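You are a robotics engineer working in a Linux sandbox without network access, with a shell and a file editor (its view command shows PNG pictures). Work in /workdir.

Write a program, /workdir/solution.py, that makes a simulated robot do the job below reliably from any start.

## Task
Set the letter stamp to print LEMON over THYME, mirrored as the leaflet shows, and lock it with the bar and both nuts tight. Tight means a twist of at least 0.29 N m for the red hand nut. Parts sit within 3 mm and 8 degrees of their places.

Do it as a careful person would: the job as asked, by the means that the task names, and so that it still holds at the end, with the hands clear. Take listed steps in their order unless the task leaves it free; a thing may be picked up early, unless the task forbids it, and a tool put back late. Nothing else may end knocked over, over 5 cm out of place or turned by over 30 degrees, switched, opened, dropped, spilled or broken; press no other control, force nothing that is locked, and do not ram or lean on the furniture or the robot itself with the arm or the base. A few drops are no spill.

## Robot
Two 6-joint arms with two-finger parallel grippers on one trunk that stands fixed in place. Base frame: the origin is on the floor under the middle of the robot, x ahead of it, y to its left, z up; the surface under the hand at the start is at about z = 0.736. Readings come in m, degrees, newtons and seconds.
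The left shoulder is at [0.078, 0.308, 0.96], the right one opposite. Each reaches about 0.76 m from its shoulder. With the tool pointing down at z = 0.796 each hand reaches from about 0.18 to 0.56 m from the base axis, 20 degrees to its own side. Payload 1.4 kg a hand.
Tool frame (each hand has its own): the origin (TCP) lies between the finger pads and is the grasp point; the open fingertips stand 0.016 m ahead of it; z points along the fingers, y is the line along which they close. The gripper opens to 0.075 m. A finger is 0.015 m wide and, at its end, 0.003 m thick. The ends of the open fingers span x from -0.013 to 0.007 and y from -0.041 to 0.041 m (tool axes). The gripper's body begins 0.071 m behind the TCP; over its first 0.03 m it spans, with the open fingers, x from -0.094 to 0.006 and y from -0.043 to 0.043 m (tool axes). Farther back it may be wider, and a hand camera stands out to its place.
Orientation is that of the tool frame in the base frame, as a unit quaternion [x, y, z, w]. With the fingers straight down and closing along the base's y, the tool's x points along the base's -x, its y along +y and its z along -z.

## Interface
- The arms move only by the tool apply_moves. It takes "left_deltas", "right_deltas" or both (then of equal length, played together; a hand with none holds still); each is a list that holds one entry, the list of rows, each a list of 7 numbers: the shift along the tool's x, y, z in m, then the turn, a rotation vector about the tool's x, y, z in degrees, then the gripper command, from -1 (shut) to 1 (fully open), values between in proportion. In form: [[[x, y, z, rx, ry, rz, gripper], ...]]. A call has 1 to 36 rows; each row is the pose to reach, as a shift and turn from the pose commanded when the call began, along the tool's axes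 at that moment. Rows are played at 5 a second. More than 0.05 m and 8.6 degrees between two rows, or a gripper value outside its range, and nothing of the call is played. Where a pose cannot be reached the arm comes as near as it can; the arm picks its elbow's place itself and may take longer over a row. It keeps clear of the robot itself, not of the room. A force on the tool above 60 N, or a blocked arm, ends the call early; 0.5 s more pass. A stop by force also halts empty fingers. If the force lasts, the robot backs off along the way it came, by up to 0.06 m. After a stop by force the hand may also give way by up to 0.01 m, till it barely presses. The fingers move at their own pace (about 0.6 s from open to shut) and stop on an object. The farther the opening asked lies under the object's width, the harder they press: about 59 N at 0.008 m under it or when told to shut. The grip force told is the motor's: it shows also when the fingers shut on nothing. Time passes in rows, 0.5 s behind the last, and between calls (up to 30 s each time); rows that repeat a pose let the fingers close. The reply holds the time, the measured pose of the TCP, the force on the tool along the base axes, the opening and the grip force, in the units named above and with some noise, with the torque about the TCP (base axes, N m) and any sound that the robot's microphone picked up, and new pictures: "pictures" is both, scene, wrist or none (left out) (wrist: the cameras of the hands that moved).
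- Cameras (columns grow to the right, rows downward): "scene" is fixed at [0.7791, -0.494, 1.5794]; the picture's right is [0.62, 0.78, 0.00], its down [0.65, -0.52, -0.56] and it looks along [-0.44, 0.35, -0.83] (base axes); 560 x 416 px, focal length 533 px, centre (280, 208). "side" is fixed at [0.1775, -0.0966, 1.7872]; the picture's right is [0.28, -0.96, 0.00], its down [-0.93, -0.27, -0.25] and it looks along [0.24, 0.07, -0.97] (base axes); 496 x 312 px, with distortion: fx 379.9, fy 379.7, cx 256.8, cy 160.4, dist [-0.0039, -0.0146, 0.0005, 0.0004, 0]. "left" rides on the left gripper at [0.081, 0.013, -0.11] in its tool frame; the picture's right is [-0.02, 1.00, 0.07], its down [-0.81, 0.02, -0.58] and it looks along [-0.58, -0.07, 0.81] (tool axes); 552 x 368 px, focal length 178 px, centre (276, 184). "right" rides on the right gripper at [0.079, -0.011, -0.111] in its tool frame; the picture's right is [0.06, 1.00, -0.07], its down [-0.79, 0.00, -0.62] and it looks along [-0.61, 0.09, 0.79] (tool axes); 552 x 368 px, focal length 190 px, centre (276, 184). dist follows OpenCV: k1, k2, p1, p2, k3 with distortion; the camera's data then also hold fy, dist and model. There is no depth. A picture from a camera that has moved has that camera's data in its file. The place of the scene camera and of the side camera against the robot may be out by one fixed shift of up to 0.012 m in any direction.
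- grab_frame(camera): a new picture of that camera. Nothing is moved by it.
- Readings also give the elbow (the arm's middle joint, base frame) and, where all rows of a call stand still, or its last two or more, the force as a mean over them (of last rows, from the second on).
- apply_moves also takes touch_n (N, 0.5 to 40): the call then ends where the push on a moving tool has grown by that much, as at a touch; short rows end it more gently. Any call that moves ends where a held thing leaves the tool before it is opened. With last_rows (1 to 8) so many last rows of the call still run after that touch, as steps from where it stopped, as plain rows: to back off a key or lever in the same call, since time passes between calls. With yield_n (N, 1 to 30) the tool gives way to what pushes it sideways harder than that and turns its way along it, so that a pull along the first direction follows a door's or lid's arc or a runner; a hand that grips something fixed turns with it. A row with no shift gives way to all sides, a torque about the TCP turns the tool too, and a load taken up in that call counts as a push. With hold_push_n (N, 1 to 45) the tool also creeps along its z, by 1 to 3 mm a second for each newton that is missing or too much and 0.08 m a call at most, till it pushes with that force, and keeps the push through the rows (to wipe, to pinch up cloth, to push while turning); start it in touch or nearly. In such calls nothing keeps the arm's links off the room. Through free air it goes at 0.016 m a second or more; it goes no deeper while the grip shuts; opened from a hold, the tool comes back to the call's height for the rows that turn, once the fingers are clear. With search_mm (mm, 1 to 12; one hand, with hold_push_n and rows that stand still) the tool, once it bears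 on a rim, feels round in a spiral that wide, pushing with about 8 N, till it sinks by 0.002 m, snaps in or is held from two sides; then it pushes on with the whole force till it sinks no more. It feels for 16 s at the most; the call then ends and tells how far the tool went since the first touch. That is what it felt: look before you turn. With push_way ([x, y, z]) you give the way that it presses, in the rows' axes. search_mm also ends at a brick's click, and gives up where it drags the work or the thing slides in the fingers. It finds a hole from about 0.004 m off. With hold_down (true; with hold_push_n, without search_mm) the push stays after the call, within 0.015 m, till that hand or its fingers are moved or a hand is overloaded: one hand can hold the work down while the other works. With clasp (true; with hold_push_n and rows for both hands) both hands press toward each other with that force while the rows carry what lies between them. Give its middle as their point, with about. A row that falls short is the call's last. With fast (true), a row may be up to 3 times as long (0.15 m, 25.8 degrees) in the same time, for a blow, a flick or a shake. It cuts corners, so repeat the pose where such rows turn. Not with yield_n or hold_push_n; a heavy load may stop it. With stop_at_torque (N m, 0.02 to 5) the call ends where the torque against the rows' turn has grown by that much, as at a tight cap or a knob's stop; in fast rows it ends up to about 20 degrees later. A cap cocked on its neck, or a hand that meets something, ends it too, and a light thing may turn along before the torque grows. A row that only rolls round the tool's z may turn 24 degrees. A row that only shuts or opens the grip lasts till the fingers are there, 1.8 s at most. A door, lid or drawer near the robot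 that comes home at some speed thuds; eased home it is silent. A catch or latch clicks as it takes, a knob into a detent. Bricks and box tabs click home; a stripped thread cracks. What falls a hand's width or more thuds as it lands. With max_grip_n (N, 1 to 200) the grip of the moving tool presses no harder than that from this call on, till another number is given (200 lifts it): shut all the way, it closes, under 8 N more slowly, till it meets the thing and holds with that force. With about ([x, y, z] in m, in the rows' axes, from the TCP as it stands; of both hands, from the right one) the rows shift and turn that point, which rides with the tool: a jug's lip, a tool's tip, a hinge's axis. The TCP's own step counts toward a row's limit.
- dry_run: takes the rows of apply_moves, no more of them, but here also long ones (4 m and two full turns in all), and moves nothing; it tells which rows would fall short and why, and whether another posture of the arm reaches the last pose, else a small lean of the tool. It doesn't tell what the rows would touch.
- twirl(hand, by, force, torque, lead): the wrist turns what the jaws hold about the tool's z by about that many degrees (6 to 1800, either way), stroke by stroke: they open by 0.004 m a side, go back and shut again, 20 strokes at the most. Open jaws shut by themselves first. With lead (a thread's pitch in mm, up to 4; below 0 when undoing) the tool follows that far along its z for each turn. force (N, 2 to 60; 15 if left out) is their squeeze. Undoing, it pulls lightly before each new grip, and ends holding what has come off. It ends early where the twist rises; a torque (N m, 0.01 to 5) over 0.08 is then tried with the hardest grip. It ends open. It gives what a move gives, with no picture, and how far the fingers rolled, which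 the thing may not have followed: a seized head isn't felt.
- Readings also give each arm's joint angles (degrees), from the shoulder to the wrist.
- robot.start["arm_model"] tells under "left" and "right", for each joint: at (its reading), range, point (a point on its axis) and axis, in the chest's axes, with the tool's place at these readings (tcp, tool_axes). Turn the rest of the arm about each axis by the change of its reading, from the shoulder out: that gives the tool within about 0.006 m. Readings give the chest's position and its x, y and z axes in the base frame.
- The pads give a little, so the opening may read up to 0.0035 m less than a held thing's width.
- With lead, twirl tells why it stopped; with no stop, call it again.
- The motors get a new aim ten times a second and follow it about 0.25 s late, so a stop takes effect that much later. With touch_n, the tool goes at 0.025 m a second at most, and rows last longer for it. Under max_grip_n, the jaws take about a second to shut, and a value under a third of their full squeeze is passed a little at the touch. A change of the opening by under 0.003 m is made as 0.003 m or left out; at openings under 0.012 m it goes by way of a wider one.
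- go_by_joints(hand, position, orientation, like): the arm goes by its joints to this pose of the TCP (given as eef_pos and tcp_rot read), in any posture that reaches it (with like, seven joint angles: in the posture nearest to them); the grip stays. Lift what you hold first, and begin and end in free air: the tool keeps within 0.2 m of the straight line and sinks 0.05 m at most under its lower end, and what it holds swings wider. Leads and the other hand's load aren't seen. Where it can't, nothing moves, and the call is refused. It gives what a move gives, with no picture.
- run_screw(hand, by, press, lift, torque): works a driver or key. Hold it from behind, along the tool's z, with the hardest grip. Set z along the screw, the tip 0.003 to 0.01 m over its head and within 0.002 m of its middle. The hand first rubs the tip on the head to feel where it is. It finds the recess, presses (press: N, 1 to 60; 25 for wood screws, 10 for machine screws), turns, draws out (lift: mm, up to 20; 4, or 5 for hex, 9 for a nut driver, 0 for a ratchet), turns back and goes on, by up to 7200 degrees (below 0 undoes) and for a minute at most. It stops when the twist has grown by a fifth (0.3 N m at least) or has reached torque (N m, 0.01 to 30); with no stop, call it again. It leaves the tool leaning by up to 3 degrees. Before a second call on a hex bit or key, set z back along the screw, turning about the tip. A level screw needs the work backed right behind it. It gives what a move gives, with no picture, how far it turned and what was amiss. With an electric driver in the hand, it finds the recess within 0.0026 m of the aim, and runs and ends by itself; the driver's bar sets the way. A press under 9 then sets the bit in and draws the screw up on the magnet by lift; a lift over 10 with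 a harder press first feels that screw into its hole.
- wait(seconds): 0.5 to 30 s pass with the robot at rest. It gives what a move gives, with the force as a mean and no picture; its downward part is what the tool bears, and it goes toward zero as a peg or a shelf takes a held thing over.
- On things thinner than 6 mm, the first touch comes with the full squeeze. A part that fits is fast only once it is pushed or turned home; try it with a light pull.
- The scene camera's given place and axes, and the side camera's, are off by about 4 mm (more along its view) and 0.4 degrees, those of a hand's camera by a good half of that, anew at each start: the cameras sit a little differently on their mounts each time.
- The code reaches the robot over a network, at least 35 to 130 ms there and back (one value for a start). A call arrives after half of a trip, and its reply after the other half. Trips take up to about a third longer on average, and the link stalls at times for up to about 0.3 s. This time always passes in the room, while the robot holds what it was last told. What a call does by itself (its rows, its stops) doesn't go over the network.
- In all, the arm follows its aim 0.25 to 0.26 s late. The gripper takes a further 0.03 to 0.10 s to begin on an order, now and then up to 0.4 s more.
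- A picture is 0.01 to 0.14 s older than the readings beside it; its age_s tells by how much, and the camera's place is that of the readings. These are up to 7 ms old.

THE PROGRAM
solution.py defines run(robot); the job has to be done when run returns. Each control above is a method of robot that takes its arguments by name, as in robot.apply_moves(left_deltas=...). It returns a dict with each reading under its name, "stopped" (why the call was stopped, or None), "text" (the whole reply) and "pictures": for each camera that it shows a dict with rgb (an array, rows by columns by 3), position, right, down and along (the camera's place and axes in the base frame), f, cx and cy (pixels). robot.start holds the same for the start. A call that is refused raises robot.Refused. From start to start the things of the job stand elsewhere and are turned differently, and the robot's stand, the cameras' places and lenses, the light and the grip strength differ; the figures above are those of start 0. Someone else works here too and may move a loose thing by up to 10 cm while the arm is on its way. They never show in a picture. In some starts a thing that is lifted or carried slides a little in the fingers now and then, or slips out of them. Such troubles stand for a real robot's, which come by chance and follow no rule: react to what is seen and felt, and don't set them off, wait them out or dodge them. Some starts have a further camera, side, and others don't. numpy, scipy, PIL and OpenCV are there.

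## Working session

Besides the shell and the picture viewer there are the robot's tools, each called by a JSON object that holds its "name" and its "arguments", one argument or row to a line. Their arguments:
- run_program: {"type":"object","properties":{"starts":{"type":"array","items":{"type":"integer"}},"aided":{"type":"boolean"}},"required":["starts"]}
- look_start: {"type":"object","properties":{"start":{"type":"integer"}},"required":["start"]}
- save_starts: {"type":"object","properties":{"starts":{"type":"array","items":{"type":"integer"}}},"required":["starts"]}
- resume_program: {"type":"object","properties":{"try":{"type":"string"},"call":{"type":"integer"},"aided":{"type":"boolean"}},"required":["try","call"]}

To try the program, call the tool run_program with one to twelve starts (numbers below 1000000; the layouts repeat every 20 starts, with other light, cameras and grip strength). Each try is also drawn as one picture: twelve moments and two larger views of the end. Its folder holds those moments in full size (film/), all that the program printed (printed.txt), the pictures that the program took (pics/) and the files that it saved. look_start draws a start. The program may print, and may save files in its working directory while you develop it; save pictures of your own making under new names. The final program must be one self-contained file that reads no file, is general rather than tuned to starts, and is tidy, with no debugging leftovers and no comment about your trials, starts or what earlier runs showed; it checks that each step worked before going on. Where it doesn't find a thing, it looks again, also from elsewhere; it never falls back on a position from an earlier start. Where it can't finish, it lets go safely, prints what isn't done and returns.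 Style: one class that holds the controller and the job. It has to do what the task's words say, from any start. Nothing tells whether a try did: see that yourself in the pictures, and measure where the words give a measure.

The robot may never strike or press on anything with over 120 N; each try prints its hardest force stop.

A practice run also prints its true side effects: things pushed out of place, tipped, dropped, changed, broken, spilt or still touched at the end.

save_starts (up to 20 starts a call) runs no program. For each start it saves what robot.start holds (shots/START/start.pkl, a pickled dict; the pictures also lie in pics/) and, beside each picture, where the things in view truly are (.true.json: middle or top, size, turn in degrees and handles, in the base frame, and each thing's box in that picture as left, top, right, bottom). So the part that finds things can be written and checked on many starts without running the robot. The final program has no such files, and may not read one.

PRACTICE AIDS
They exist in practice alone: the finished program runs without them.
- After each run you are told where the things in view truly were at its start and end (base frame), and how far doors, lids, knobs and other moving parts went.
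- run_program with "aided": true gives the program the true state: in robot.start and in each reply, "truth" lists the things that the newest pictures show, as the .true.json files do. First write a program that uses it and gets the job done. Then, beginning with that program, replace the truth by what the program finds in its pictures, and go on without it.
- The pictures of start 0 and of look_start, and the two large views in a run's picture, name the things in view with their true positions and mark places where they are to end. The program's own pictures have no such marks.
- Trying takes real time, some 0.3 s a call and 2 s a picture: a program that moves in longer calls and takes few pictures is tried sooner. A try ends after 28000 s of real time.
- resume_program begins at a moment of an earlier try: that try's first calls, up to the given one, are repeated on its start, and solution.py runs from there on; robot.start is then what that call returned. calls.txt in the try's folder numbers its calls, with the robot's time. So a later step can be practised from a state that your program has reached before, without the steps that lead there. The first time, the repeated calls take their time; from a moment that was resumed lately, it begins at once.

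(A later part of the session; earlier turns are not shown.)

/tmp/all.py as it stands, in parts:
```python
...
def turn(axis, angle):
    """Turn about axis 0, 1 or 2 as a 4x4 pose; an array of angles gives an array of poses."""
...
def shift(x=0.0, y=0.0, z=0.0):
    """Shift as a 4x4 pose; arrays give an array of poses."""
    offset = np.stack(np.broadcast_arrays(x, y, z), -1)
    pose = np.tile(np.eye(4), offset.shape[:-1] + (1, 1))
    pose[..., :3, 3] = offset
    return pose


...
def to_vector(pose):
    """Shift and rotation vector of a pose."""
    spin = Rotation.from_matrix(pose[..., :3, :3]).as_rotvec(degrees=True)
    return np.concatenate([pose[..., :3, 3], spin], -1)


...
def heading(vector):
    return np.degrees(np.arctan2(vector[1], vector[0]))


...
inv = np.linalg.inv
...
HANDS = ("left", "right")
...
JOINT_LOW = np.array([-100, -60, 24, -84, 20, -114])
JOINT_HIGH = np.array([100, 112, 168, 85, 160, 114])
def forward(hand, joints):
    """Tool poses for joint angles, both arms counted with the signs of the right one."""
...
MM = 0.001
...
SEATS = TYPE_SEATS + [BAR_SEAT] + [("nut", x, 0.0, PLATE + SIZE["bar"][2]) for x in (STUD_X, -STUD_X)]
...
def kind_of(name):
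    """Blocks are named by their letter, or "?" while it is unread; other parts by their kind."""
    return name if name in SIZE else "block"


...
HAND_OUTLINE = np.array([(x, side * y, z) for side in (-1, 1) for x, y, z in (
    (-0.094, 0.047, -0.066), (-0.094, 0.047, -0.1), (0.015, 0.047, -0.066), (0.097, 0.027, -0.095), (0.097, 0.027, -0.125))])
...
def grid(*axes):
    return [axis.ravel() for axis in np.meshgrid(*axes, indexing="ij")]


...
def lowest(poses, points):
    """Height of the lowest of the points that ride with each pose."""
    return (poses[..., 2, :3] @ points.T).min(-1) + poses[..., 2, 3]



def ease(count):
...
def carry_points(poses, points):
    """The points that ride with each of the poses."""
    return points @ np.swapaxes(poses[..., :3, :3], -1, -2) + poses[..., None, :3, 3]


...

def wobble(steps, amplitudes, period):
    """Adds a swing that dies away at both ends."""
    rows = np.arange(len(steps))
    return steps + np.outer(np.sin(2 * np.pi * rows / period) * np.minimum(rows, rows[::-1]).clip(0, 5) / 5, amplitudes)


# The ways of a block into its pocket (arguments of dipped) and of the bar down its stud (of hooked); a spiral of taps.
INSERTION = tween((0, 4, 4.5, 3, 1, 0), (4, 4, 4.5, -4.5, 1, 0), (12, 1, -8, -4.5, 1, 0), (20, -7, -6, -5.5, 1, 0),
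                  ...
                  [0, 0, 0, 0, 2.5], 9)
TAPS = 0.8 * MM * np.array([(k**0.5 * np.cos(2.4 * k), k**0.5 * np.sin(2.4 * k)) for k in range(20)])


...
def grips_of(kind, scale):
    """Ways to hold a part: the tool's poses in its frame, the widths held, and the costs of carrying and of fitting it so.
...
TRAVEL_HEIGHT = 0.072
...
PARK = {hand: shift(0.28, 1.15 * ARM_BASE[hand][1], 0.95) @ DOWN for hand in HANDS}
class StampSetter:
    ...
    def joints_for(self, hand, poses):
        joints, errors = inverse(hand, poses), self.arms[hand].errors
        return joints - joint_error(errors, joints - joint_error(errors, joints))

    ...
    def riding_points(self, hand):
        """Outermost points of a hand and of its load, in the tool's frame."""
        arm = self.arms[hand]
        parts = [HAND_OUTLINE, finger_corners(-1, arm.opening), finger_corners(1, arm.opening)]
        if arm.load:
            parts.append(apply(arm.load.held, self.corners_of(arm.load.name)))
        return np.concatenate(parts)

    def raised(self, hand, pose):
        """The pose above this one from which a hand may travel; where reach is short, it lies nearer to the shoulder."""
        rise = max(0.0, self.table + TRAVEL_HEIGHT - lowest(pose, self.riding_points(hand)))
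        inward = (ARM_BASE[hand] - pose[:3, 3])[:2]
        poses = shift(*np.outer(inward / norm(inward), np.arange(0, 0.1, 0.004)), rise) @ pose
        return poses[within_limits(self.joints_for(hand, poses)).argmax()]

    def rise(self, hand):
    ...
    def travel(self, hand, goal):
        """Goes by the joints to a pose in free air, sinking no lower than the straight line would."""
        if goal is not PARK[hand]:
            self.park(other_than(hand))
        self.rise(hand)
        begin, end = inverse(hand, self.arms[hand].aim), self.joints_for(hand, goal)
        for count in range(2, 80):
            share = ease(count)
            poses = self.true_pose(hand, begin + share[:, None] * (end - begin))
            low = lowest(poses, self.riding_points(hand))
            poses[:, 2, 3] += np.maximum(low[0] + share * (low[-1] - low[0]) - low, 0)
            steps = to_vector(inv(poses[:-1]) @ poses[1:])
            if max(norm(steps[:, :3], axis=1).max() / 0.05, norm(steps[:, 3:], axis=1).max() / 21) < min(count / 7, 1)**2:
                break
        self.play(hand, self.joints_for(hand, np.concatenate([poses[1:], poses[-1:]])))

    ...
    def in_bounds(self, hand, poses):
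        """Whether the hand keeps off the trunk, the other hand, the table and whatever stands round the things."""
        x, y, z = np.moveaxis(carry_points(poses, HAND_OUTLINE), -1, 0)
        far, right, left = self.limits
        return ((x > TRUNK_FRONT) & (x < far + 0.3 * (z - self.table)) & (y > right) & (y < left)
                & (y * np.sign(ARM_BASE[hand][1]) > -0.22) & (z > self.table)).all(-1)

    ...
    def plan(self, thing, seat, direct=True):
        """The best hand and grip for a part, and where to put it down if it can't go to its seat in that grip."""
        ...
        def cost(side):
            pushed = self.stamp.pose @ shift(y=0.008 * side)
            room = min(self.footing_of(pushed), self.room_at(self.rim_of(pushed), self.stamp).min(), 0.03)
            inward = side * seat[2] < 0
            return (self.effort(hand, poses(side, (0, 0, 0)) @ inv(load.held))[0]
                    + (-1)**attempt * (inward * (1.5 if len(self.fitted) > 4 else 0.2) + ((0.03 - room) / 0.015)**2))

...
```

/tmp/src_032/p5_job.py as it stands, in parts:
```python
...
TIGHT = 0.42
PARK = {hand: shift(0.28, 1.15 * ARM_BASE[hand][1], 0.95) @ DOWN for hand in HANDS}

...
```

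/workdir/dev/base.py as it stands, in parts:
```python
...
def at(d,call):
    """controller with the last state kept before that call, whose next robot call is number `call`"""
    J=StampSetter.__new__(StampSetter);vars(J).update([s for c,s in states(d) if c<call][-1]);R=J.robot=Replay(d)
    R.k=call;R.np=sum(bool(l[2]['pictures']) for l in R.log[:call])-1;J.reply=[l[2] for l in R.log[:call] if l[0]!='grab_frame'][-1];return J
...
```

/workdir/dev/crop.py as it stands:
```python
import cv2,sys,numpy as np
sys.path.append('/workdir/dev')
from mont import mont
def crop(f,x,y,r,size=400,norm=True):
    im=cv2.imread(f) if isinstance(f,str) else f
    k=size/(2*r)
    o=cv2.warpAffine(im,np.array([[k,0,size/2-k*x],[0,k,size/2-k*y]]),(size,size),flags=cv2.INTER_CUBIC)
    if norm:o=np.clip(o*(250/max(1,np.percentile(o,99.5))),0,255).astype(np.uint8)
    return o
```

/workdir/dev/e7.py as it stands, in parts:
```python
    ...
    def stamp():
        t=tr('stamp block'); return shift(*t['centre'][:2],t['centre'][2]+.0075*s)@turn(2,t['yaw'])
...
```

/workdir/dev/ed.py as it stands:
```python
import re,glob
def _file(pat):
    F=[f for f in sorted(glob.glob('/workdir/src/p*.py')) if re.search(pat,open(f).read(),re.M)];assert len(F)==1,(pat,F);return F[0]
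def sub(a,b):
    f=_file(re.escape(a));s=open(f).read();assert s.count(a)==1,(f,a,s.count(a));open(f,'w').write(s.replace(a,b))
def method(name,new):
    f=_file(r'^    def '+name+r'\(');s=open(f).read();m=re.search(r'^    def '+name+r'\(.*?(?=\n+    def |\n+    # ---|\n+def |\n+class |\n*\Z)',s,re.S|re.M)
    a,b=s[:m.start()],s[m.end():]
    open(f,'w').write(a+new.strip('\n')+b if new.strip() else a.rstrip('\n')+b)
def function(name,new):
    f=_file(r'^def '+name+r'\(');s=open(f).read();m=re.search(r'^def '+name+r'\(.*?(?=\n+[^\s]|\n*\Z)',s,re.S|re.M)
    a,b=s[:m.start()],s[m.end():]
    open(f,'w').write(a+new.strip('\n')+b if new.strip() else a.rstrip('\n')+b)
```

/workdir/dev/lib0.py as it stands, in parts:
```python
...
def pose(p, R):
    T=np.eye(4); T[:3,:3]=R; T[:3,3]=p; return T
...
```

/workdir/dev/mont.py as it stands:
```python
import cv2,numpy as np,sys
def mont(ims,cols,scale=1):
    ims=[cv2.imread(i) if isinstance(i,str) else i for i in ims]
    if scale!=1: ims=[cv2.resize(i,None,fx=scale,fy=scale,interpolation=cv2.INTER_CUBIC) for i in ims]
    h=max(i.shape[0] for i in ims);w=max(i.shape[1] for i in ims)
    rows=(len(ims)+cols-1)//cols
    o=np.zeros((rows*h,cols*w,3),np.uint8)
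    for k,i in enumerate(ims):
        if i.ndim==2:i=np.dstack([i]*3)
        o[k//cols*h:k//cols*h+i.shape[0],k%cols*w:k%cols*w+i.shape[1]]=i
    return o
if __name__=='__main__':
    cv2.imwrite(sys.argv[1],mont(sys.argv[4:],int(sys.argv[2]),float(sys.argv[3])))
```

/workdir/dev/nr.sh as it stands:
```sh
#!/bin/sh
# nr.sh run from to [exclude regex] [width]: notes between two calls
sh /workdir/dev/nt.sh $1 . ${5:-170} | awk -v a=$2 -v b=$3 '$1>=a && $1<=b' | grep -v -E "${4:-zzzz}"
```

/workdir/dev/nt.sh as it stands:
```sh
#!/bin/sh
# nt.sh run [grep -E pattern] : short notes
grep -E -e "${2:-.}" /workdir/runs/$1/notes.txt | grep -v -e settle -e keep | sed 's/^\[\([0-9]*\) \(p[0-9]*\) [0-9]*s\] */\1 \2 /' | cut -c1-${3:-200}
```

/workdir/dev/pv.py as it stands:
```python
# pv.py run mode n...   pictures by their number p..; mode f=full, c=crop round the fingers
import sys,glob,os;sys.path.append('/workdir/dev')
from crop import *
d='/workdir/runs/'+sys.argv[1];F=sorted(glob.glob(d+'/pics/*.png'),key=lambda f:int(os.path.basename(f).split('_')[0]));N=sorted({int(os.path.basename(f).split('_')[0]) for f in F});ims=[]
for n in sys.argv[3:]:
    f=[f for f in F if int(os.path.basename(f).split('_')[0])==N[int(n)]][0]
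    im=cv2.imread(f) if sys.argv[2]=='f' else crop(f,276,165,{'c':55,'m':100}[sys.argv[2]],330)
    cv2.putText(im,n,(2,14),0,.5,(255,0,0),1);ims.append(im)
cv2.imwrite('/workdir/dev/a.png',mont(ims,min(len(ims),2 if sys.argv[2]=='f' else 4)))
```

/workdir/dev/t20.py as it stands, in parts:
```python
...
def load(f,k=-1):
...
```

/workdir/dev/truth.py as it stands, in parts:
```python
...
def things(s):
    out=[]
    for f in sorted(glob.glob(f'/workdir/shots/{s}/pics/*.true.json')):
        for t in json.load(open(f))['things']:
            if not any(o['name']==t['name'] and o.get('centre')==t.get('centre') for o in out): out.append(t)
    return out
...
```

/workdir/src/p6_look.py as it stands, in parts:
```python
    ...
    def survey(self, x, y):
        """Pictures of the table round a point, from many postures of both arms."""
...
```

```bash
cd /workdir; sh dev/nr.sh 032_start4 1000 1036 zzz 150; python dev/pv.py 032_start4 m 251 252 253 255; sh dev/nr.sh 032_start1 640 975 "stamp|touch" 120 | awk 'NR<=14 || NR>60' | cut -c1-120 | head -60
```

```text
1000 p247 near nut 0.02 [[nut 0.8]]
1000 p247 at (-1,-5,6;-0)
1000 p247 plan nut left cost 0.24 take 0 grip 15 slack 0 tilt 0 direct
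1002 p248 confirm nut [0.82 0.82] 0.91 0.98 1 [-1.2 -2.1 -0.01 -0 0 -0.17]
1004 p249 confirm nut [0.74 0.78] 0.86 0.99 1 [0.07 -2.9 -0.02 -0.01 -0 0.04]
1008 p249 touch -5.02 pressed -0.02 [-2.5 -0.1 6.4]
1009 p249 touch -5.05 pressed 3.95 [-1.6 -0.3 15.4]
1013 p249 grip 25.5 26.44 50 [0.64 0 -1.8]
1015 p250 load 0.92 [-0.7 -0.38 0.14 -0 0 -0]
1017 p251 load 0.87 [-0.19 0.02 0.08 0.02 0.01 -0.02]
1017 p251 stamp [0.74 0.73] 0.5 [-2.3 1.3 1.7 -0.2 0.36 -0.44]
1019 p251 touch -2.49 pressed 2.51 [-3.6 3.1 7.5]
1020 p251 touch -2.46 pressed 6.54 [-5.7 5.4 11.7]
1022 p252 stamp [0.78 0.78] 0.35 [-0.25 -2.1 -0.1 0.53 0.42 -0.21]
1026 p252 touch -0.26 pressed 5.74 [3.6 -7.1 13.8]
1027 p253 tap [0 0] -0.26 [3.2 7.2 8] true [0.3, 11.5, 6.0] yaw 66 tilt 0[(-82.0, 0)][]
1029 p254 stamp [0.77] 0.37 [-0.46 -4.3 0.01 0.39 0.42 -2.2]
1033 p254 touch 0.32 pressed 6.32 [3.6 -6.3 13]
1034 p255 tap [-0.59 0.54] 0.32 [2.5 5.9 8.4] true [0.6, 11.1, 6.0] yaw 69 tilt 0[(-84.0, 0)][]
1036 p256 stamp [0.75 0.75] 0.39 [-0.79 -3.8 -0.14 0.31 0.44 -1.8]
640 p184 FITTED [nut 72 0 40] true [0.8, 0.1, 5.8] yaw 128 tilt 0
640 p184 berth 31.72 work [2.8] [0.41 -0.1] 100 from [0.47 0.04] -166.16 left 20 []
646 p186 grip 46.2 46.63 54 [0.7 0 -0.44]
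666 p191 stroke False 89.02 -0.03 23.9 [5.4 -5 2.7] true [0.2, -0.4, 4.8] yaw -52 tilt 0[(-79.0, 0)][]
674 p193 stroke False 88.2 0.15 23.9 [5.5 -6 2.4] true [0.7, 0.2, 4.8] yaw 132 tilt 0[(-82.0, 0)][]
683 p195 stroke True -53.01 -0.16 24.1 [9.3 -6.4 3] true [-0.5, -0.5, 4.8] yaw 99 tilt 0[(-83.0, 0)][]
685 p196 step -49.01 -0.01 [-7.7 8.5 3.4] [-0.1 0.2 0.5] true [-0.5, 0.7, 4.8] yaw 97 tilt 0[(-84.0, 0)][]
687 p197 step -45.01 -0.03 [8.6 -5.6 6.9] [-1.4 -1 0.7] true [-0.6, -0.3, 4.8] yaw 93 tilt 0[(-84.0, 0)][]
689 p198 step -41.01 -0.01 [-9.2 8 4.9] [0.2 -0.9 0.5] true [0.3, -0.4, 4.8] yaw 88 tilt 0[(-84.0, 0)][]
691 p199 step -37.01 -0.03 [-9.3 7.5 3.7] [-0.7 -0.9 0.4] true [0.3, -0.4, 4.8] yaw 84 tilt 0[(-84.0, 0)][]
693 p200 step -33.01 -0.07 [-7.5 8.1 3.5] [0.3 -0.2 1] true [0.3, -0.4, 4.8] yaw 80 tilt 0[(-84.0, 0)][]
695 p201 step -29.01 -0.01 [-5.3 8 5.1] [-0.6 -0.6 0.2] true [0.5, -0.6, 4.8] yaw 75 tilt 0[(-83.0, 0)][]
697 p202 step -25.01 0.01 [-8.6 8.9 3.5] [0.3 -0.4 1] true [0.5, -0.6, 4.8] yaw 71 tilt 0[(-83.0, 0)][]
699 p203 step -21.01 -0.05 [8.4 -6 8.4] [1.1 -0.4 1.1] true [0.5, -0.6, 4.8] yaw 67 tilt 0[(-83.0, 0)][]
827 p256 step 17.8 0.01 [-6.6 9.5 1.4] [-0.2 0.3 0.4] true [0.0, -1.0, 3.8] yaw -179 tilt 0[(-90.0, 0)][]
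829 p257 step 21.8 -0.02 [6.2 -3.4 3.7] [-1 -0.6 1.6] true [0.0, -1.0, 3.8] yaw 177 tilt 0[(-90.0, 0)][]
831 p258 step 25.8 -0.03 [0.7 1.6 1.8] [-0.1 -0.1 0.5] true [1.0, 0.2, 3.8] yaw 174 tilt 0[(-91.0, 0)][]
833 p259 step 29.8 -0.02 [10 -6.4 3.1] [-0.7 0.3 2.1] true [1.0, 0.2, 3.8] yaw 170 tilt 0[(-91.0, 0)][]
835 p260 step 33.8 -0.02 [7.2 -5.3 2.3] [-1.3 -1.2 0.4] true [1.0, 0.2, 3.8] yaw 167 tilt 0[(-91.0, 0)][]
837 p261 step 37.8 0 [11 -7 2.3] [-0.3 -1 1.5] true [1.0, 0.2, 3.8] yaw 162 tilt 0[(-91.0, 0)][]
839 p262 step 41.8 -0.06 [12.1 -6.2 1.4] [-0.6 -0.7 1.7] true [1.0, 0.0, 3.8] yaw 157 tilt 0[(-90.0, 0)][]
841 p263 step 45.8 -0.04 [10.9 -6.6 2.2] [-0.1 -0.5 1.2] true [1.0, -1.0, 3.8] yaw 154 tilt 0[(-90.0, 0)][]
843 p264 step 49.8 -0.02 [11.5 -6.7 1.7] [-0.1 -0.5 1.9] true [0.0, 0.0, 3.8] yaw 149 tilt 0[(-90.0, 0)][]
845 p265 step 53.8 -0.02 [11.6 -7 2.1] [-1.3 -0.3 2.1] true [0.0, 1.0, 3.8] yaw 145 tilt 0[(-90.0, 0)][]
847 p266 step 57.8 -0.02 [11.1 -6 1.8] [-1.4 -0.7 1.3] true [0.0, -0.2, 3.8] yaw 140 tilt 0[(-89.0, 0)][]
849 p267 step 61.8 -0.06 [-10.6 11.5 -0.3] [-0.6 -1.2 1.2] true [0.0, 0.8, 3.8] yaw 137 tilt 0[(-89.0, 0)][]
851 p268 step 65.8 -0.05 [2.9 -1.2 0.7] [-1.3 -0.8 2.1] true [0.0, 0.8, 3.8] yaw 133 tilt 0[(-89.0, 0)][]
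853 p269 step 69.8 -0.01 [-5.7 7.4 -0.7] [-1.6 -1.3 2.9] true [0.0, -0.4, 3.8] yaw 128 tilt 0[(-88.0, 0)][]
855 p270 step 73.8 -0.03 [-0.5 0.3 0.6] [-2.1 -0.4 1.8] true [0.0, -0.4, 3.8] yaw 124 tilt 0[(-88.0, 0)][]
857 p271 step 77.8 -0.04 [-3.7 4.8 0.2] [-1.1 -0.3 1.2] true [0.0, -0.4, 3.8] yaw 120 tilt 0[(-88.0, 0)][]
859 p272 step 81.8 -0.05 [9.3 -5.5 2.3] [-1.1 -1.4 1] true [0.0, -0.4, 3.8] yaw 116 tilt 0[(-88.0, 0)][]
861 p273 step 85.8 -0.03 [9.7 -6.1 1.1] [-0.8 0.1 1.7] true [0.1, 0.6, 3.8] yaw 111 tilt 0[(-88.0, 0)][]
863 p274 step 89.8 0 [-7.4 9.7 -0.7] [-0.7 -0.7 1.5] true [0.1, 0.3, 3.8] yaw 107 tilt 0[(-87.0, 0)][]
865 p275 step 93.8 -0.05 [7.3 -7 1.9] [-1 -0.3 1.2] true [0.1, 0.3, 3.8] yaw 103 tilt 0[(-87.0, 0)][]
867 p276 step 97.8 -0.02 [7.8 -6.3 1.5] [-1.3 -0.9 1.2] true [0.1, -0.7, 3.8] yaw 99 tilt 0[(-87.0, 0)][]
869 p277 step 101.8 -0.01 [6.9 -6.6 0.9] [-0.7 0 1.1] true [0.1, 0.3, 3.8] yaw 95 tilt 0[(-87.0, 0)][]
874 p278 SETBACK row 16 steps farther than a row can; nothing moved
877 p278 berth 5.09 work [2.5] [0.41 -0.07] 100 from [0.44 -0.08] 93.74 right 5 []
886 p281 berth 5.69 work [2.5] [0.41 -0.07] 100 from [0.45 -0.07] 89.28 left 21 []
893 p283 grip 46.2 46.63 54.2 [-0.9 0 0.53]
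913 p288 stroke False 88.33 -0.02 23.7 [6.1 -5 2.8] true [-0.4, 0.5, 2.8] yaw -84 tilt 0[(-78.0, 0)][]
920 p290 stroke False 87.93 -0.03 23.7 [5.3 -5.1 1.4] true [0.1, 0.0, 2.8] yaw 94 tilt 0[(-76.0, 0)][]
927 p292 stroke False 87.95 -0.02 23.5 [4.8 -6.5 2.6] true [-0.6, 0.0, 1.8] yaw -86 tilt 0[(-75.0, 0)][]
935 p294 stroke False 88.38 0.02 22.5 [-2.3 4.8 0.8] true [0.5, -1.0, 1.8] yaw 87 tilt 0[(-71.0, 0)][]
943 p296 stroke False 88.97 -0.05 23.7 [8.2 -6.7 2.3] true [-0.1, -0.5, 0.8] yaw -93 tilt 0[(-73.0, 0)][]
950 p298 stroke False 88.71 0.03 23.5 [6.9 -5.2 1.1] true [0.8, -0.1, 0.8] yaw 83 tilt 0[(-71.0, 0)][]
958 p300 stroke True -52.03 -0.3 23.7 [9.3 -8 3.6] true [-0.1, 0.3, 0.8] yaw 51 tilt 0[(-77.0, 0)][]
960 p301 step -48.03 0.3 [5.1 -0.8 8.1] [0.2 -0.7 0.8] true [0.8, 0.1, 0.8] yaw 51 tilt 0[(-77.0, 0)][]
962 p302 step -44.03 0.37 [-7 9.6 6.2] [-0.3 0 1.4] true [-0.4, -0.7, 0.8] yaw 47 tilt 0[(-77.0, 0)][]
964 p303 step -40.03 0.39 [-6.6 10.7 5.8] [-0.9 -0.7 1.4] true [0.6, 0.3, 0.8] yaw 44 tilt 0[(-78.0, 0)][]
966 p304 step -36.03 0.37 [3.2 1.5 5.6] [-1.1 -1.1 2.9] true [0.4, -0.7, 0.8] yaw 41 tilt 0[(-78.0, 0)][]
968 p305 step -32.03 0.45 [9 -5.2 8.2] [-1.5 0 2] true [0.2, -0.4, 0.8] yaw 39 tilt 0[(-79.0, 0)][]
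972 p306 TIGHT 0.45 true [0.6, 0.9, 0.8] yaw 39 tilt 0[(-70.0, 0)][]
```

View /workdir/dev/a.png

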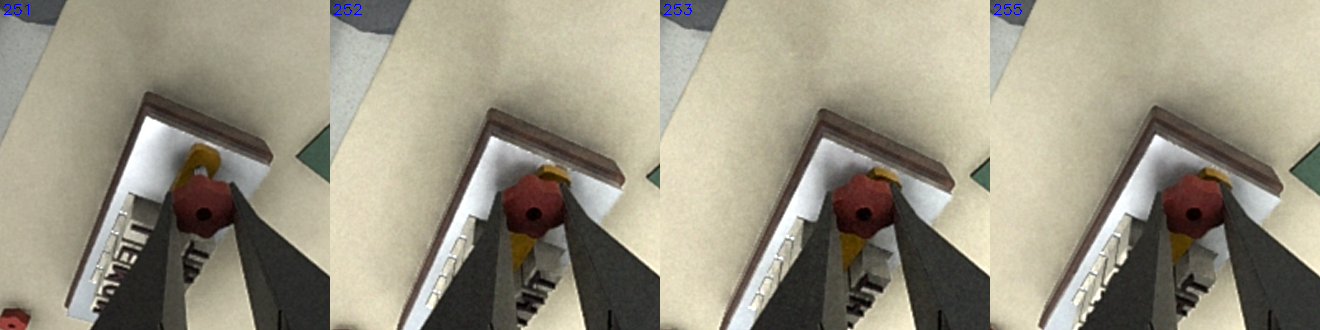

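```bash
cd /workdir; cp -r src /tmp/src_034; grep -n "within_limits\|strain(\|TRUNK_FRONT\|HAND_OUTLINE" src/*.py; sh dev/nr.sh 032_start4 540 620 "stamp" 140 | head -40;  sh dev/nt.sh 032_start2 "load|grip|plan|SETB|insert" 110 | head -30
```

```text
src/p1_geom.py:110:def within_limits(joints):
src/p4_plan.py:10:HAND_OUTLINE = np.array([(x, side * y, z) for side in (-1, 1) for x, y, z in (
src/p4_plan.py:26:def strain(joints):
src/p5_job.py:9:TRUNK_FRONT = 0.15
src/p5_job.py:130:        parts = [HAND_OUTLINE, finger_corners(-1, arm.opening), finger_corners(1, arm.opening)]
src/p5_job.py:140:        return poses[within_limits(self.joints_for(hand, poses)).argmax()]
src/p5_job.py:176:        x, y, z = np.moveaxis(carry_points(poses, HAND_OUTLINE), -1, 0)
src/p5_job.py:178:        return ((x > TRUNK_FRONT) & (x < far + 0.3 * (z - self.table)) & (y > right) & (y < left)
src/p5_job.py:194:                    + 0.2 * strain(self.joints_for(hand, poses)) + np.where(self.in_bounds(hand, poses), 0, np.inf))
src/p7_plan.py:17:        cost[steep] = (strain(self.joints_for(hand, poses)) + 0.3 * strain(self.joints_for(hand, shift(z=0.03) @ poses))
540 p148 confirm bar [0.87 0.87] 0.97 0 1 [-1.2 0.44 -0.02 -0 0.02 -0.12]
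542 p149 confirm bar [0.17] 0.19 0 1 [0.59 0.3 0 0 -0 0.02]
544 p149 touch -2.45 pressed 2.55 [6.7 3.9 6]
545 p149 touch -2.87 pressed 6.13 [-3.7 -1.8 10.4]
547 p149 grip 0 17 38.3 [0.57 0 -0.71]
548 p149 SETBACK the grip missed
551 p150 near bar 0.02 []
551 p150 near bar 0.14 []
553 p151 near bar 0.02 []
553 p151 near bar 0.14 [[bar 0.88] [bar 0.85]]
553 p151 at (-5,-10,6;-1)
555 p152 near bar 0.02 [[bar 0.83]]
555 p152 at (-7,-6,6;-0)
555 p152 plan bar right cost 1.36 take 1.3 grip 59 slack 0 tilt 13.95 direct
557 p153 confirm bar [0.88 0.88] 0.98 0 1 [5.2 -0.94 0 -0 0.01 -0.13]
559 p154 confirm bar [0.88 0.88] 0.98 0 1 [-2.3 -0.57 0.02 0 0.02 0.01]
561 p154 touch -3.33 pressed 1.67 [-6.3 -0.9 5.3]
562 p154 touch -3.31 pressed 5.69 [-4.8 -0.6 9.3]
564 p154 grip 16.6 17 49.9 [-1 0 0.72]
566 p155 load 0.91 [-3.1 -0 0.78 0 0 0]
568 p156 load 0.89 [-0.3 0.28 0.28 0.01 0.2 0.24]
570 p156 touch -4.81 pressed 0.19 [1.1 0 2.7]
571 p156 touch -4.86 pressed 4.14 [-3.3 -2.7 8.8]
577 p157 touch -2.61 pressed 3.39 [-1 -0.3 6.2]
578 p158 tap [-1.4 0] -2.61 [2 1.1 32.9] true [-4.1, -0.1, 18.0] yaw 0 tilt 1[(-77.0, 0)][]
580 p159 lower 10.94 [0.07 0.06 27 -0.37 9.5 -0.44] [1.1 4.1 13.6] true [-4.1, -0.1, 18.0] yaw 0 tilt 0[(-77.0, 0)][]
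580 p159 SETBACK the bar did not go down
583 p160 load 0 [0.1 0 -0.03 0 0 -0]
585 p160 touch -0.11 pressed 4.89 [-10 -1 9.8]
592 p161 confirm bar [0.88 0.88] 0.97 0 1 [-4.4 0.09 -0.02 -0.01 0.01 1]
592 p161 plan bar right cost 1.36 take 1.3 grip 59 slack 0 tilt 13.57 direct
594 p162 confirm bar [0.88 0.88] 0.98 0 1 [-0.23 -0.69 -0.01 -0 0.01 0]
596 p163 confirm bar [0.88 0.88] 0.97 0 1 [-1.1 0.02 0 0 0.02 -0.09]
598 p163 touch -2.74 pressed 2.26 [-5.6 -0.6 6.3]
599 p163 touch -3 pressed 6 [1.8 0.3 11.5]
601 p163 grip 16.9 17 50.1 [-0.48 0 -0.03]
603 p164 load 0.97 [-4.1 -0 1 -0 0 -0]
605 p165 load 0.85 [-0.25 -0.17 0.24 -0.04 0.18 0.04]
607 p165 touch -4.96 pressed 0.04 [-3.2 -4.1 3.8]
608 p165 touch -4.65 pressed 4.35 [-5.7 -4 9.5]
67 p35 plan bar left cost 5.36 take 0 grip 31 slack 0 tilt 0.11 [0.38 0.48]
76 p37 grip 16 16.17 52.2 [-0.43 0 -0.56]
78 p38 load 0.87 [-4.8 -0.87 -0.06 0 0.05 0.04]
80 p39 load 0.93 [5.3 0.23 -0.04 0.03 0.15 -0.08]
96 p42 grip 4.9 4.99 52.3 [-0.43 0 0.81]
106 p44 plan L left cost 0.4 take 0.02 grip 47 slack 0 tilt 0.06 direct
115 p46 grip 15 15.77 51.6 [1.1 0 -0.35]
117 p47 load 0.66 [-3.2 -0.5 -0.06 -0 0.01 -0.01]
119 p48 load 0.32 [0.06 -0.09 -0.03 -0.01 0 -0]
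128 p49 insert 1 -0.36 [1 4.1 -1.3 0.86 -0.08 -0.24] [0.5 1.3 7.9]
138 p52 plan E left cost 1.98 take 1.36 grip 11 slack 0 tilt 20 direct
144 p54 grip 14.8 15.77 52 [0.6 0 0.09]
146 p55 load 0.6 [2.8 -0.14 0.11 -0 -0.01 -0]
148 p56 load 0.23 [-0.63 0.39 0.04 0 -0.01 0.01]
154 p57 load 0.29 [-1.2 0.21 0.01 0 -0.01 0]
160 p58 load 0.15 [-0.96 -0.45 -0 -0 -0 -0]
167 p59 insert 1 0.68 [2.6 4.6 -0.35 0.97 -0.77 -0.03] [6.1 0 10]
175 p61 plan M left cost 0.18 take 0.01 grip 47 slack 0 tilt 0.01 direct
181 p63 grip 15 15.77 52.1 [1.4 0 0.31]
183 p64 load 0.72 [-0.11 -0.59 0.09 0 -0.01 -0]
185 p65 load 0.82 [0.07 0.07 0.11 0 -0.02 -0.01]
192 p66 insert 1 -0.31 [1.1 4 -1.2 0.91 -0.22 -0.39] [0.3 -0.8 7]
200 p68 plan O left cost 5.68 take 0.85 grip 71 slack 0 tilt 50.01 [0.52 0.38]
206 p70 grip 12.4 13.58 52.2 [1.2 0 0.01]
208 p71 load 0.56 [0.86 0.01 0.03 -0 -0 -0]
210 p72 load 0.61 [0.22 0.13 0.04 0 -0 0]
221 p74 plan O left cost 0.11 take 0 grip 47 slack 0 tilt 0.01 direct
230 p76 grip 15 15.77 51.5 [-0.69 0 -1.3]
232 p77 load 0.84 [1.4 -0.66 0.09 0.01 -0.02 0]
234 p78 load 0.76 [0.2 0.04 -0.07 0.01 0.01 0]
```

```bash
cd /workdir; cat > /tmp/e.py <<'EOF'
exec(open('/workdir/dev/ed.py').read())
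function('within_limits','')
sub('''HAND_OUTLINE = np.array([(x, side * y, z) for side in (-1, 1) for x, y, z in (
    (-0.094, 0.047, -0.066), (-0.094, 0.047, -0.1), (0.015, 0.047, -0.066), (0.097, 0.027, -0.095), (0.097, 0.027, -0.125))])
''','''HAND_OUTLINE = np.array([(x, side * y, z) for side in (-1, 1) for x, y, z in (
    (-0.094, 0.047, -0.066), (-0.094, 0.047, -0.1), (0.015, 0.047, -0.066), (0.097, 0.027, -0.095), (0.097, 0.027, -0.125),
    (-0.064, 0.02, -0.166), (-0.024, 0.02, -0.166))])
TRUNK_FRONT = 0.187
''')
sub('TRUNK_FRONT = 0.15\n','')
function('strain','''
def trunk_room(hand, joints):
    """How far the hand stays ahead of the trunk, as the robot itself reckons it."""
    return carry_points(forward(hand, joints), HAND_OUTLINE)[..., 0].min(-1) - TRUNK_FRONT


def strain(hand, joints):
    """Cost of each posture: it grows near the joints' ends, a straight elbow and the trunk, and is infinite beyond."""
    room = np.minimum(joints - JOINT_LOW, JOINT_HIGH - joints) / [10, 10, 30, 6, 20, 12]
    within = (room > 0).all(1)
    room[within, 0] = np.minimum(room[within, 0], trunk_room(hand, joints[within]) / 0.03)
    return np.where((room > 0).all(1), (np.maximum(1 - room, 0)**2).sum(1), np.inf)
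''')
sub('''    return (poses[..., 2, :3] @ points.T).min(-1) + poses[..., 2, 3]


''','''    return (poses[..., 2, :3] @ points.T).min(-1) + poses[..., 2, 3]

''')
method('raised','''
    def raised(self, hand, pose):
        """The pose above this one from which a hand may travel, or the nearest one at that height that is within reach."""
        rise = max(0.0, self.table + TRAVEL_HEIGHT - lowest(pose, self.riding_points(hand)))
        poses = shift(*spiral(0.003, 1000).T, rise) @ pose
        return poses[np.isfinite(strain(hand, self.joints_for(hand, poses))).argmax()]
''')
sub('''TAPS = 0.8 * MM * np.array([(k**0.5 * np.cos(2.4 * k), k**0.5 * np.sin(2.4 * k)) for k in range(20)])
''','')
sub('''(of hooked); a spiral of taps.''','(of hooked).')
sub('''def wobble(''','''def spiral(spacing, count):
    """Evenly spread points round the origin, from the inside out."""
    steps = np.arange(count)
    return spacing * steps[:, None]**0.5 * np.stack([np.cos(2.4 * steps), np.sin(2.4 * steps)], 1)


def wobble(''')
sub('''"""Goes by the joints to a pose in free air, sinking no lower than the straight line would."""''',
'''"""Goes by the joints to a pose in free air, clear of the trunk and no lower than the straight line."""''')
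sub('''            steps = to_vector(inv(poses[:-1]) @ poses[1:])
''','''            poses[1:, 0, 3] -= np.minimum(trunk_room(hand, self.joints_for(hand, poses[1:])), 0)
            steps = to_vector(inv(poses[:-1]) @ poses[1:])
''')
sub('''"""Whether the hand keeps off the trunk, the other hand, the table and whatever stands round the things."""''','''"""Whether the hand keeps off the other hand, the table and whatever stands round the things."""''')
sub('((x > TRUNK_FRONT) & (x < far','((x < far')
sub('0.2 * strain(self.joints_for(hand, poses))','0.2 * strain(hand, self.joints_for(hand, poses))')
sub('''        cost[steep] = (strain(self.joints_for(hand, poses)) + 0.3 * strain(self.joints_for(hand, shift(z=0.03) @ poses))
                       + 2 * (1 + poses[:, 2, 2]) + np.where(self.in_bounds(hand, poses), 0, np.inf))''',
'''        there, lifted = (strain(hand, self.joints_for(hand, shift(z=rise) @ poses)) for rise in (0, 0.03))
        cost[steep] = there + 0.3 * lifted + 2 * (1 + poses[:, 2, 2]) + np.where(self.in_bounds(hand, poses), 0, np.inf)''')
EOF
python /tmp/e.py; cat > dev/t48.py <<'EOF'
exec(open('/workdir/dev/base.py').read())
for d,c in (('032_start0',200),('032_start7',120),('032_start5',120)):
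    J=at(d,c);print(d,J.stamp.pose[:2,3],J.middle,[trunk_room(h,J.joints_for(h,PARK[h])) for h in HANDS])
    for t in J.things:
        if t.trust>.3 and t.name not in('stamp',) and t.pose[0,3]<.33:
            t0=time.time();seat=[s for s in SEATS if kind_of(s[0])==kind_of(t.name)][0];print(t.pose[:2,3],end=' ')
            try:J.plan(t,seat)
            except RuntimeError as e:print(e)
    print(time.time()-t0)
    J.rise=lambda h:0;P=[];J.travel=lambda h,p:P.append(p);J.look=lambda h:1
    print(len(J.survey(*J.middle)),np.round([np.degrees(np.arccos(-p[2,2])) for p in P]))
EOF
python dev/t48.py
```

```text
032_start0 [ 0.36 -0.11] [ 0.45 -0.17] [np.float64(0.003046175178990973), np.float64(-0.002241287169570394)]
[ 0.26 -0.1 ] plan bar right cost 1.52 take 1.41 grip 59 slack 0 tilt 17.73 direct
[ 0.27 -0.26] plan nut right cost 0.3 take 0.3 grip 15 slack 0 tilt 1.17 direct
[0.32 0.02] plan H right cost 0.1 take 0.0 grip 47 slack 0 tilt 0.99 direct
0.1918022632598877
28 [10. 10. 10.  0. 20. 40. 40. 30. 10. 10. 10.  0.  0.  0. 10. 10. 10. 10.  0.  0.  0. 20. 10. 20. 20.  0.  0.  0.]
032_start7 [ 0.52 -0.11] [ 0.51 -0.11] [np.float64(-0.010326435901353181), np.float64(-0.002072738648649708)]
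[ 0.32 -0.2 ] plan Y right cost 1.25 take 0.89 grip 10 slack 0 tilt 8.44 direct
0.04902935028076172
28 [10. 10.  0. 10. 30. 30. 30. 50. 30. 20. 20.  0.  0. 10. 10. 10. 10. 10.  0. 10. 20. 30. 20. 20. 30.  0.  0.  0.]
032_start5 [ 0.4  -0.19] [ 0.42 -0.19] [np.float64(0.0031026886509975815), np.float64(0.006951918404523)]
[ 0.3  -0.21] plan nut right cost 0.0 take 0.0 grip 15 slack 0 tilt 1.26 direct
[ 0.23 -0.26] plan bar right cost 3.99 take 3.69 grip 59 slack 0 tilt 9.1 direct
[ 0.24 -0.39] plan N right cost 1.24 take 1.15 grip 47 slack 0 tilt 0.3 direct
[ 0.28 -0.02] plan E right cost 0.65 take 0.17 grip 46 slack 0 tilt 9.86 direct
[ 0.18 -0.37] the E is out of reach
[0.25 0.11] plan O left cost 4.66 take 0.31 grip 44 slack 0 tilt 29.3 [0.28, 0.07]
0.852006196975708
28 [10. 10. 10.  0. 10. 30. 30. 30. 20. 10. 10.  0.  0.  0. 10. 10. 10. 10.  0.  0.  0. 10.  0.  0. 20.  0.  0.  0.]
```

```bash
cd /workdir; sed -i 's/PARK = {hand: shift(0.28, /PARK = {hand: shift(0.3, /' src/p5_job.py; sh dev/nt.sh 032_start5 "things" 700; python - <<'EOF'
import json,glob
for s in range(20):
    T={}
    for f in glob.glob(f'/workdir/shots/{s}/pics/*.true.json'):
        j=json.load(open(f));j=j if isinstance(j,list) else j.get('things',j)
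        for t in j: T[t['name']+str(t['centre'])]=t
    L=sorted([(round(t['centre'][0],3),round(t['centre'][1],2),t['name'][:9]) for t in T.values() if 'mat' not in t['name']])
    print(s,L[:2],L[-1])
EOF
```

```text
65 p34 things stamp:4.10(-14,-5,-0;-1) nut:2.08(-15,-1,8;0) A:2.01(-11,-3,5;-1) bar:1.83(-15,-3,17;-1) T:1.51(-17,-7,8;-1) M:1.41(-16,-4,12;-1) M:1.06(-12,-5,10;0) nut:0.89(-9,-6,5;-1) Y:0.81(-13,-4,5;-0) L:0.81(-15,-4,6;-2) N:0.54(-18,1,4;-3) R:0.45(-10,-5,4;-0) H:0.44(-19,-3,5;-1) E:0.38(-11,-6,5;-2) E:0.37(-17,-1,4;-0) O:0.36(-9,-1,8;10) bar:0.26(FALSE) T:0.13(FALSE) L:0.05(FALSE) nut:0.05(FALSE) L:0.01(FALSE) R:0.00(FALSE) 37
0 [(0.266, -0.1, 'brass loc'), (0.277, -0.27, 'red hand ')] (0.556, 0.11, 'letter y ')
1 [(0.358, 0.07, 'letter l '), (0.374, 0.14, 'letter m ')] (0.655, 0.14, 'letter t ')
2 [(0.356, 0.03, 'letter e '), (0.391, 0.12, 'letter e ')] (0.676, 0.04, 'letter o ')
3 [(0.316, -0.05, 'red hand '), (0.352, 0.09, 'letter l ')] (0.699, -0.34, 'letter m ')
4 [(0.309, -0.44, 'letter n '), (0.311, -0.07, 'letter m ')] (0.701, 0.16, 'letter e ')
5 [(0.201, -0.37, 'letter e '), (0.243, -0.26, 'brass loc')] (0.551, -0.23, 'letter t ')
6 [(0.353, 0.04, 'letter h '), (0.353, 0.11, 'letter m ')] (0.702, -0.28, 'letter l ')
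7 [(0.32, -0.2, 'letter y '), (0.349, 0.14, 'letter m ')] (0.593, 0.0, 'letter t ')
8 [(0.326, -0.13, 'red hand '), (0.334, 0.03, 'letter n ')] (0.637, 0.23, 'letter o ')
9 [(0.354, -0.19, 'letter n '), (0.385, 0.28, 'letter e ')] (0.701, 0.31, 'letter o ')
10 [(0.281, 0.1, 'letter n '), (0.282, 0.15, 'letter t ')] (0.551, 0.0, 'letter h ')
11 [(0.316, 0.18, 'letter n '), (0.323, -0.12, 'brass loc')] (0.702, -0.31, 'letter m ')
12 [(0.316, 0.32, 'letter m '), (0.323, 0.09, 'letter m ')] (0.673, 0.01, 'red hand ')
13 [(0.338, 0.02, 'red hand '), (0.355, 0.06, 'letter o ')] (0.668, -0.12, 'letter y ')
14 [(0.332, -0.02, 'letter m '), (0.361, -0.26, 'letter n ')] (0.657, 0.26, 'letter l ')
15 [(0.323, -0.39, 'red hand '), (0.342, -0.11, 'letter m ')] (0.609, -0.03, 'letter e ')
16 [(0.267, -0.29, 'letter y '), (0.307, -0.37, 'letter e ')] (0.653, 0.2, 'letter m ')
17 [(0.435, -0.45, 'letter e '), (0.455, -0.14, 'letter m ')] (0.744, -0.22, 'red hand ')
18 [(0.317, -0.33, 'red hand '), (0.317, 0.12, 'letter m ')] (0.641, -0.28, 'letter y ')
19 [(0.244, 0.26, 'letter l '), (0.294, -0.07, 'brass loc')] (0.617, 0.18, 'letter t ')
```

```bash
cd /workdir; cat > dev/t48.py <<'EOF'
exec(open('/workdir/dev/base.py').read())
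J=at('032_start5',120);t=[t for t in J.things if t.name=='E' and t.pose[0,3]<.2][0];g=grips_of('block',J.scale)
print(heading(t.pose[:,0]),t.pose[:3,3])
x, yaw, lean = grid([0], range(0, 360, 90), range(-90, 91, 10))
for sl in (0,-20,20):
  P=t.pose@turn(2,sl)@g.poses;q=J.joints_for('right',P);ok=((q>JOINT_LOW)&(q<JOINT_HIGH)).all(1)&(P[:,2,2]<-.55)
  for k in np.nonzero(ok)[0]: print(sl,k,yaw[k],lean[k],q[k].round(0),round(trunk_room('right',q[k])+TRUNK_FRONT,3))
a=cv2.imread('shots/5/pics/000_scene.png');cv2.imwrite('dev/a.png',cv2.resize(a,None,fx=1.8,fy=1.8))
EOF
python dev/t48.py; ls runs/033_start0 runs/034_start7; head -c 1500 runs/034_start7/notes.txt
```

```text
-143.05752195073956 [ 0.18 -0.37  0.74]
0 4 0 -50 [-91.  42. 147.  24.  54.  36.] 0.035
0 5 0 -40 [-86.  30. 154.  18.  59.  46.] 0.045
0 6 0 -30 [-79.  18. 159.  14.  65.  56.] 0.052
0 7 0 -20 [-70.   7. 163.  14.  72.  68.] 0.062
0 8 0 -10 [-58.  -2. 165.  16.  81.  81.] 0.076
0 9 0 0 [-45.  -6. 164.  20.  91.  94.] 0.092
0 10 0 10 [-29.  -4. 161.  25. 100. 110.] 0.113
0 23 90 -50 [-41.  55. 110.  63.  82.   5.] 0.174
0 24 90 -40 [-40.  45. 118.  54.  83.   7.] 0.16
0 25 90 -30 [-39.  36. 127.  45.  85.   8.] 0.147
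0 26 90 -20 [-38.  26. 135.  36.  86.  11.] 0.134
0 27 90 -10 [-36.  16. 144.  27.  88.  13.] 0.122
0 28 90 0 [-33.   6. 153.  19.  91.  16.] 0.111
0 29 90 10 [-29.  -4. 161.  12.  95.  19.] 0.099
0 42 180 -50 [  8.  50. 122.  51. 114. -24.] 0.193
0 43 180 -40 [  6.  40. 130.  43. 111. -29.] 0.176
0 44 180 -30 [  3.  31. 137.  35. 108. -34.] 0.158
0 45 180 -20 [ -1.  21. 144.  29. 103. -40.] 0.143
0 46 180 -10 [ -6.  12. 151.  23.  98. -46.] 0.127
0 47 180 0 [-13.   3. 156.  19.  91. -54.] 0.112
0 48 180 10 [-21.  -4. 161.  16.  82. -62.] 0.096
0 49 180 20 [-32.  -8. 164.  15.  72. -72.] 0.081
0 50 180 30 [-48.  -7. 165.  17.  61. -88.] 0.064
0 51 180 40 [ -61.    1.  163.   21.   52. -104.] 0.053
-20 5 0 -40 [-97.  27. 166.   3.  55.  56.] 0.024
-20 23 90 -50 [-51.  53. 114.  58.  75.  11.] 0.158
-20 24 90 -40 [-50.  43. 123.  50.  77.  14.] 0.156
-20 25 90 -30 [-48.  33. 131.  41.  80.  18.] 0.15
-20 26 90 -20 [-46.  24. 139.  33.  82.  22.] 0.144
-20 27 90 -10 [-42.  14. 147.  26.  86.  26.] 0.139
-20 28 90 0 [-37.   4. 154.  19.  91.  31.] 0.134
-20 29 90 10 [-31.  -5. 161.  14.  98.  38.] 0.129
-20 30 90 20 [-22. -12. 167.  10. 106.  45.] 0.125
-20 42 180 -50 [ -3.  53. 115.  58. 107. -17.] 0.201
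-20 43 180 -40 [ -4.  43. 123.  49. 105. -21.] 0.18
-20 44 180 -30 [ -6.  34. 131.  41. 103. -24.] 0.158
-20 45 180 -20 [ -9.  24. 139.  33. 100. -28.] 0.139
-20 46 180 -10 [-12.  15. 146.  26.  96. -33.] 0.12
-20 47 180 0 [-17.   5. 154.  19.  91. -38.] 0.103
-20 48 180 10 [-23.  -4. 161.  13.  85. -44.] 0.083
-20 49 180 20 [-31. -11. 167.   9.  76. -51.] 0.066
-20 61 270 -50 [ 49.  42. 159.   8. 131. -50.] 0.105
-20 62 270 -40 [ 42.  28. 166.   2. 127. -63.] 0.108
20 4 0 -50 [-79.  45. 136.  37.  59.  28.] 0.072
20 5 0 -40 [-76.  34. 143.  30.  63.  36.] 0.074
20 6 0 -30 [-71.  23. 149.  24.  68.  44.] 0.079
20 7 0 -20 [-64.  13. 155.  20.  74.  53.] 0.086
20 8 0 -10 [-56.   4. 159.  19.  82.  63.] 0.096
20 9 0 0 [-45.  -2. 161.  19.  91.  74.] 0.107
20 10 0 10 [-29.  -5. 161.  22. 101.  90.] 0.122
20 11 0 20 [-18.  -2. 159.  26. 110. 102.] 0.131
20 23 90 -50 [-30.  56. 107.  65.  89.  -1.] 0.188
20 24 90 -40 [-30.  46. 116.  55.  90.  -1.] 0.168
20 25 90 -30 [-30.  37. 125.  46.  90.  -1.] 0.15
20 26 90 -20 [-29.  27. 134.  37.  90.  -0.] 0.131
20 27 90 -10 [-29.  17. 143.  28.  91.  -0.] 0.114
20 28 90 0 [-28.   6. 152.  19.  91.   0.] 0.099
20 29 90 10 [-28.  -4. 161.  11.  92.   1.] 0.081
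20 42 180 -50 [ 19.  47. 131.  42. 120. -31.] 0.183
20 43 180 -40 [ 16.  37. 138.  35. 116. -38.] 0.174
20 44 180 -30 [ 12.  26. 145.  28. 112. -45.] 0.163
20 45 180 -20 [  7.  16. 151.  23. 106. -53.] 0.153
20 46 180 -10 [ -0.   7. 156.  20.  99. -61.] 0.143
20 47 180 0 [-10.  -0. 159.  19.  91. -71.] 0.132
20 48 180 10 [-21.  -5. 161.  19.  81. -82.] 0.121
20 49 180 20 [-33.  -5. 161.  22.  71. -94.] 0.111
20 50 180 30 [ -47.    1.  159.   27.   62. -110.] 0.098
runs/033_start0:
calls.txt
dry.pkl
film
film.png
log.pkl
notes.txt
pics
printed.txt
solution.py

runs/034_start7:
calls.txt
film
film.png
log.pkl
notes.txt
pics
printed.txt
snaps.pkl
solution.py
states.pkl
[2 p2 455s] keep
[2 p2 455s] plan T right cost 0.77 take 0.12 grip 11 slack 0 tilt 19.92 direct
[5 p3 462s]   confirm T [0.62 0.79] 0.83 0.95 1 [-1.9 -3 -0.03 -0 -0.01 0.51]
[6 p3 464s]   settle [0.29 0.99 -0.14] dq [-0.04 1.7 5 -7.2 0.31 -0.01] res [0.06 0.08 -0.11 -0.08 0.05 0.29]
[7 p4 464s]   confirm T [0.73 0.75] 0.77 0.97 1 [-0.64 -0.75 -0.01 0 0.01 -0.66]
[8 p4 465s]   settle [0.37 0.15 -1.5] dq [0.07 3.2 2.3 -5.5 0.22 0.95] res [-0.01 0.42 -0.45 0.21 0 -0.01]
[9 p4 467s]   touch -2.71 pressed 2.29 [-7.9 -8.2 5.3]
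[10 p4 468s]   touch -2.55 pressed 6.45 [-3.4 -3.9 9]
[11 p4 470s]   settle [0.86 0.25 2] dq [-0.1 -1.6 -1.3 2.8 -0.01 0.11] res [0.04 -0.22 -0.01 -0.01 0.21 -0.15]
[12 p4 471s]   settle [0.75 -0.06 1.2] dq [0.04 -0.22 -0.01 -0.01 0.21 -0.15] res [-0.04 -0.38 0.48 -0.49 0.05 0.01]
[13 p4 472s]   grip 14.9 15.65 57.2 [-1.3 0 -0.9]
[15 p5 474s]   load 0.91 [-3 0.16 -0.01 0.01 -0.01 -0.01]
[17 p6 476s]   load 0.84 [-0.33 0.13 -0.08 0.01 0.01 -0.01]
[17 p6 476s]   stamp [0.75 0.76] 0.95 [-0.86 0.22 0.33 0.85 -0.61 0.32]
[19 p6 480s]   touch -3.1 pressed 1.9 [-11.9 -4.2 1.9]
[20 p6 481s]   touch -3.35 pressed 5.65 [-11 -3.5 8.2]
[22 p7 483s]   stamp [0.71 0.71] 0.95 [-0.96 -2.2 -1.1 0.29 -0.68 -0.46]
[23 p7 486s]   settle [0.74 0.7 -0.2] dq [0.25 0.2 0.42 -2.2 0.27 0.95] res [-0 -0.08 0.4 -0.81 -0.15 0.07]
[25 p8 487s]   cut 4 cmd [4 4.5 -4.5] true [2.4 7.8 -2] e [-1.2 -3 2.7] [-9.4 -14.7 -1.2] yaw 0 tilt 18 [-7.9 -2.8 1.2]
[27 p9 488s]   cut 8 cmd [2.5 -1.8 -4.5]
```

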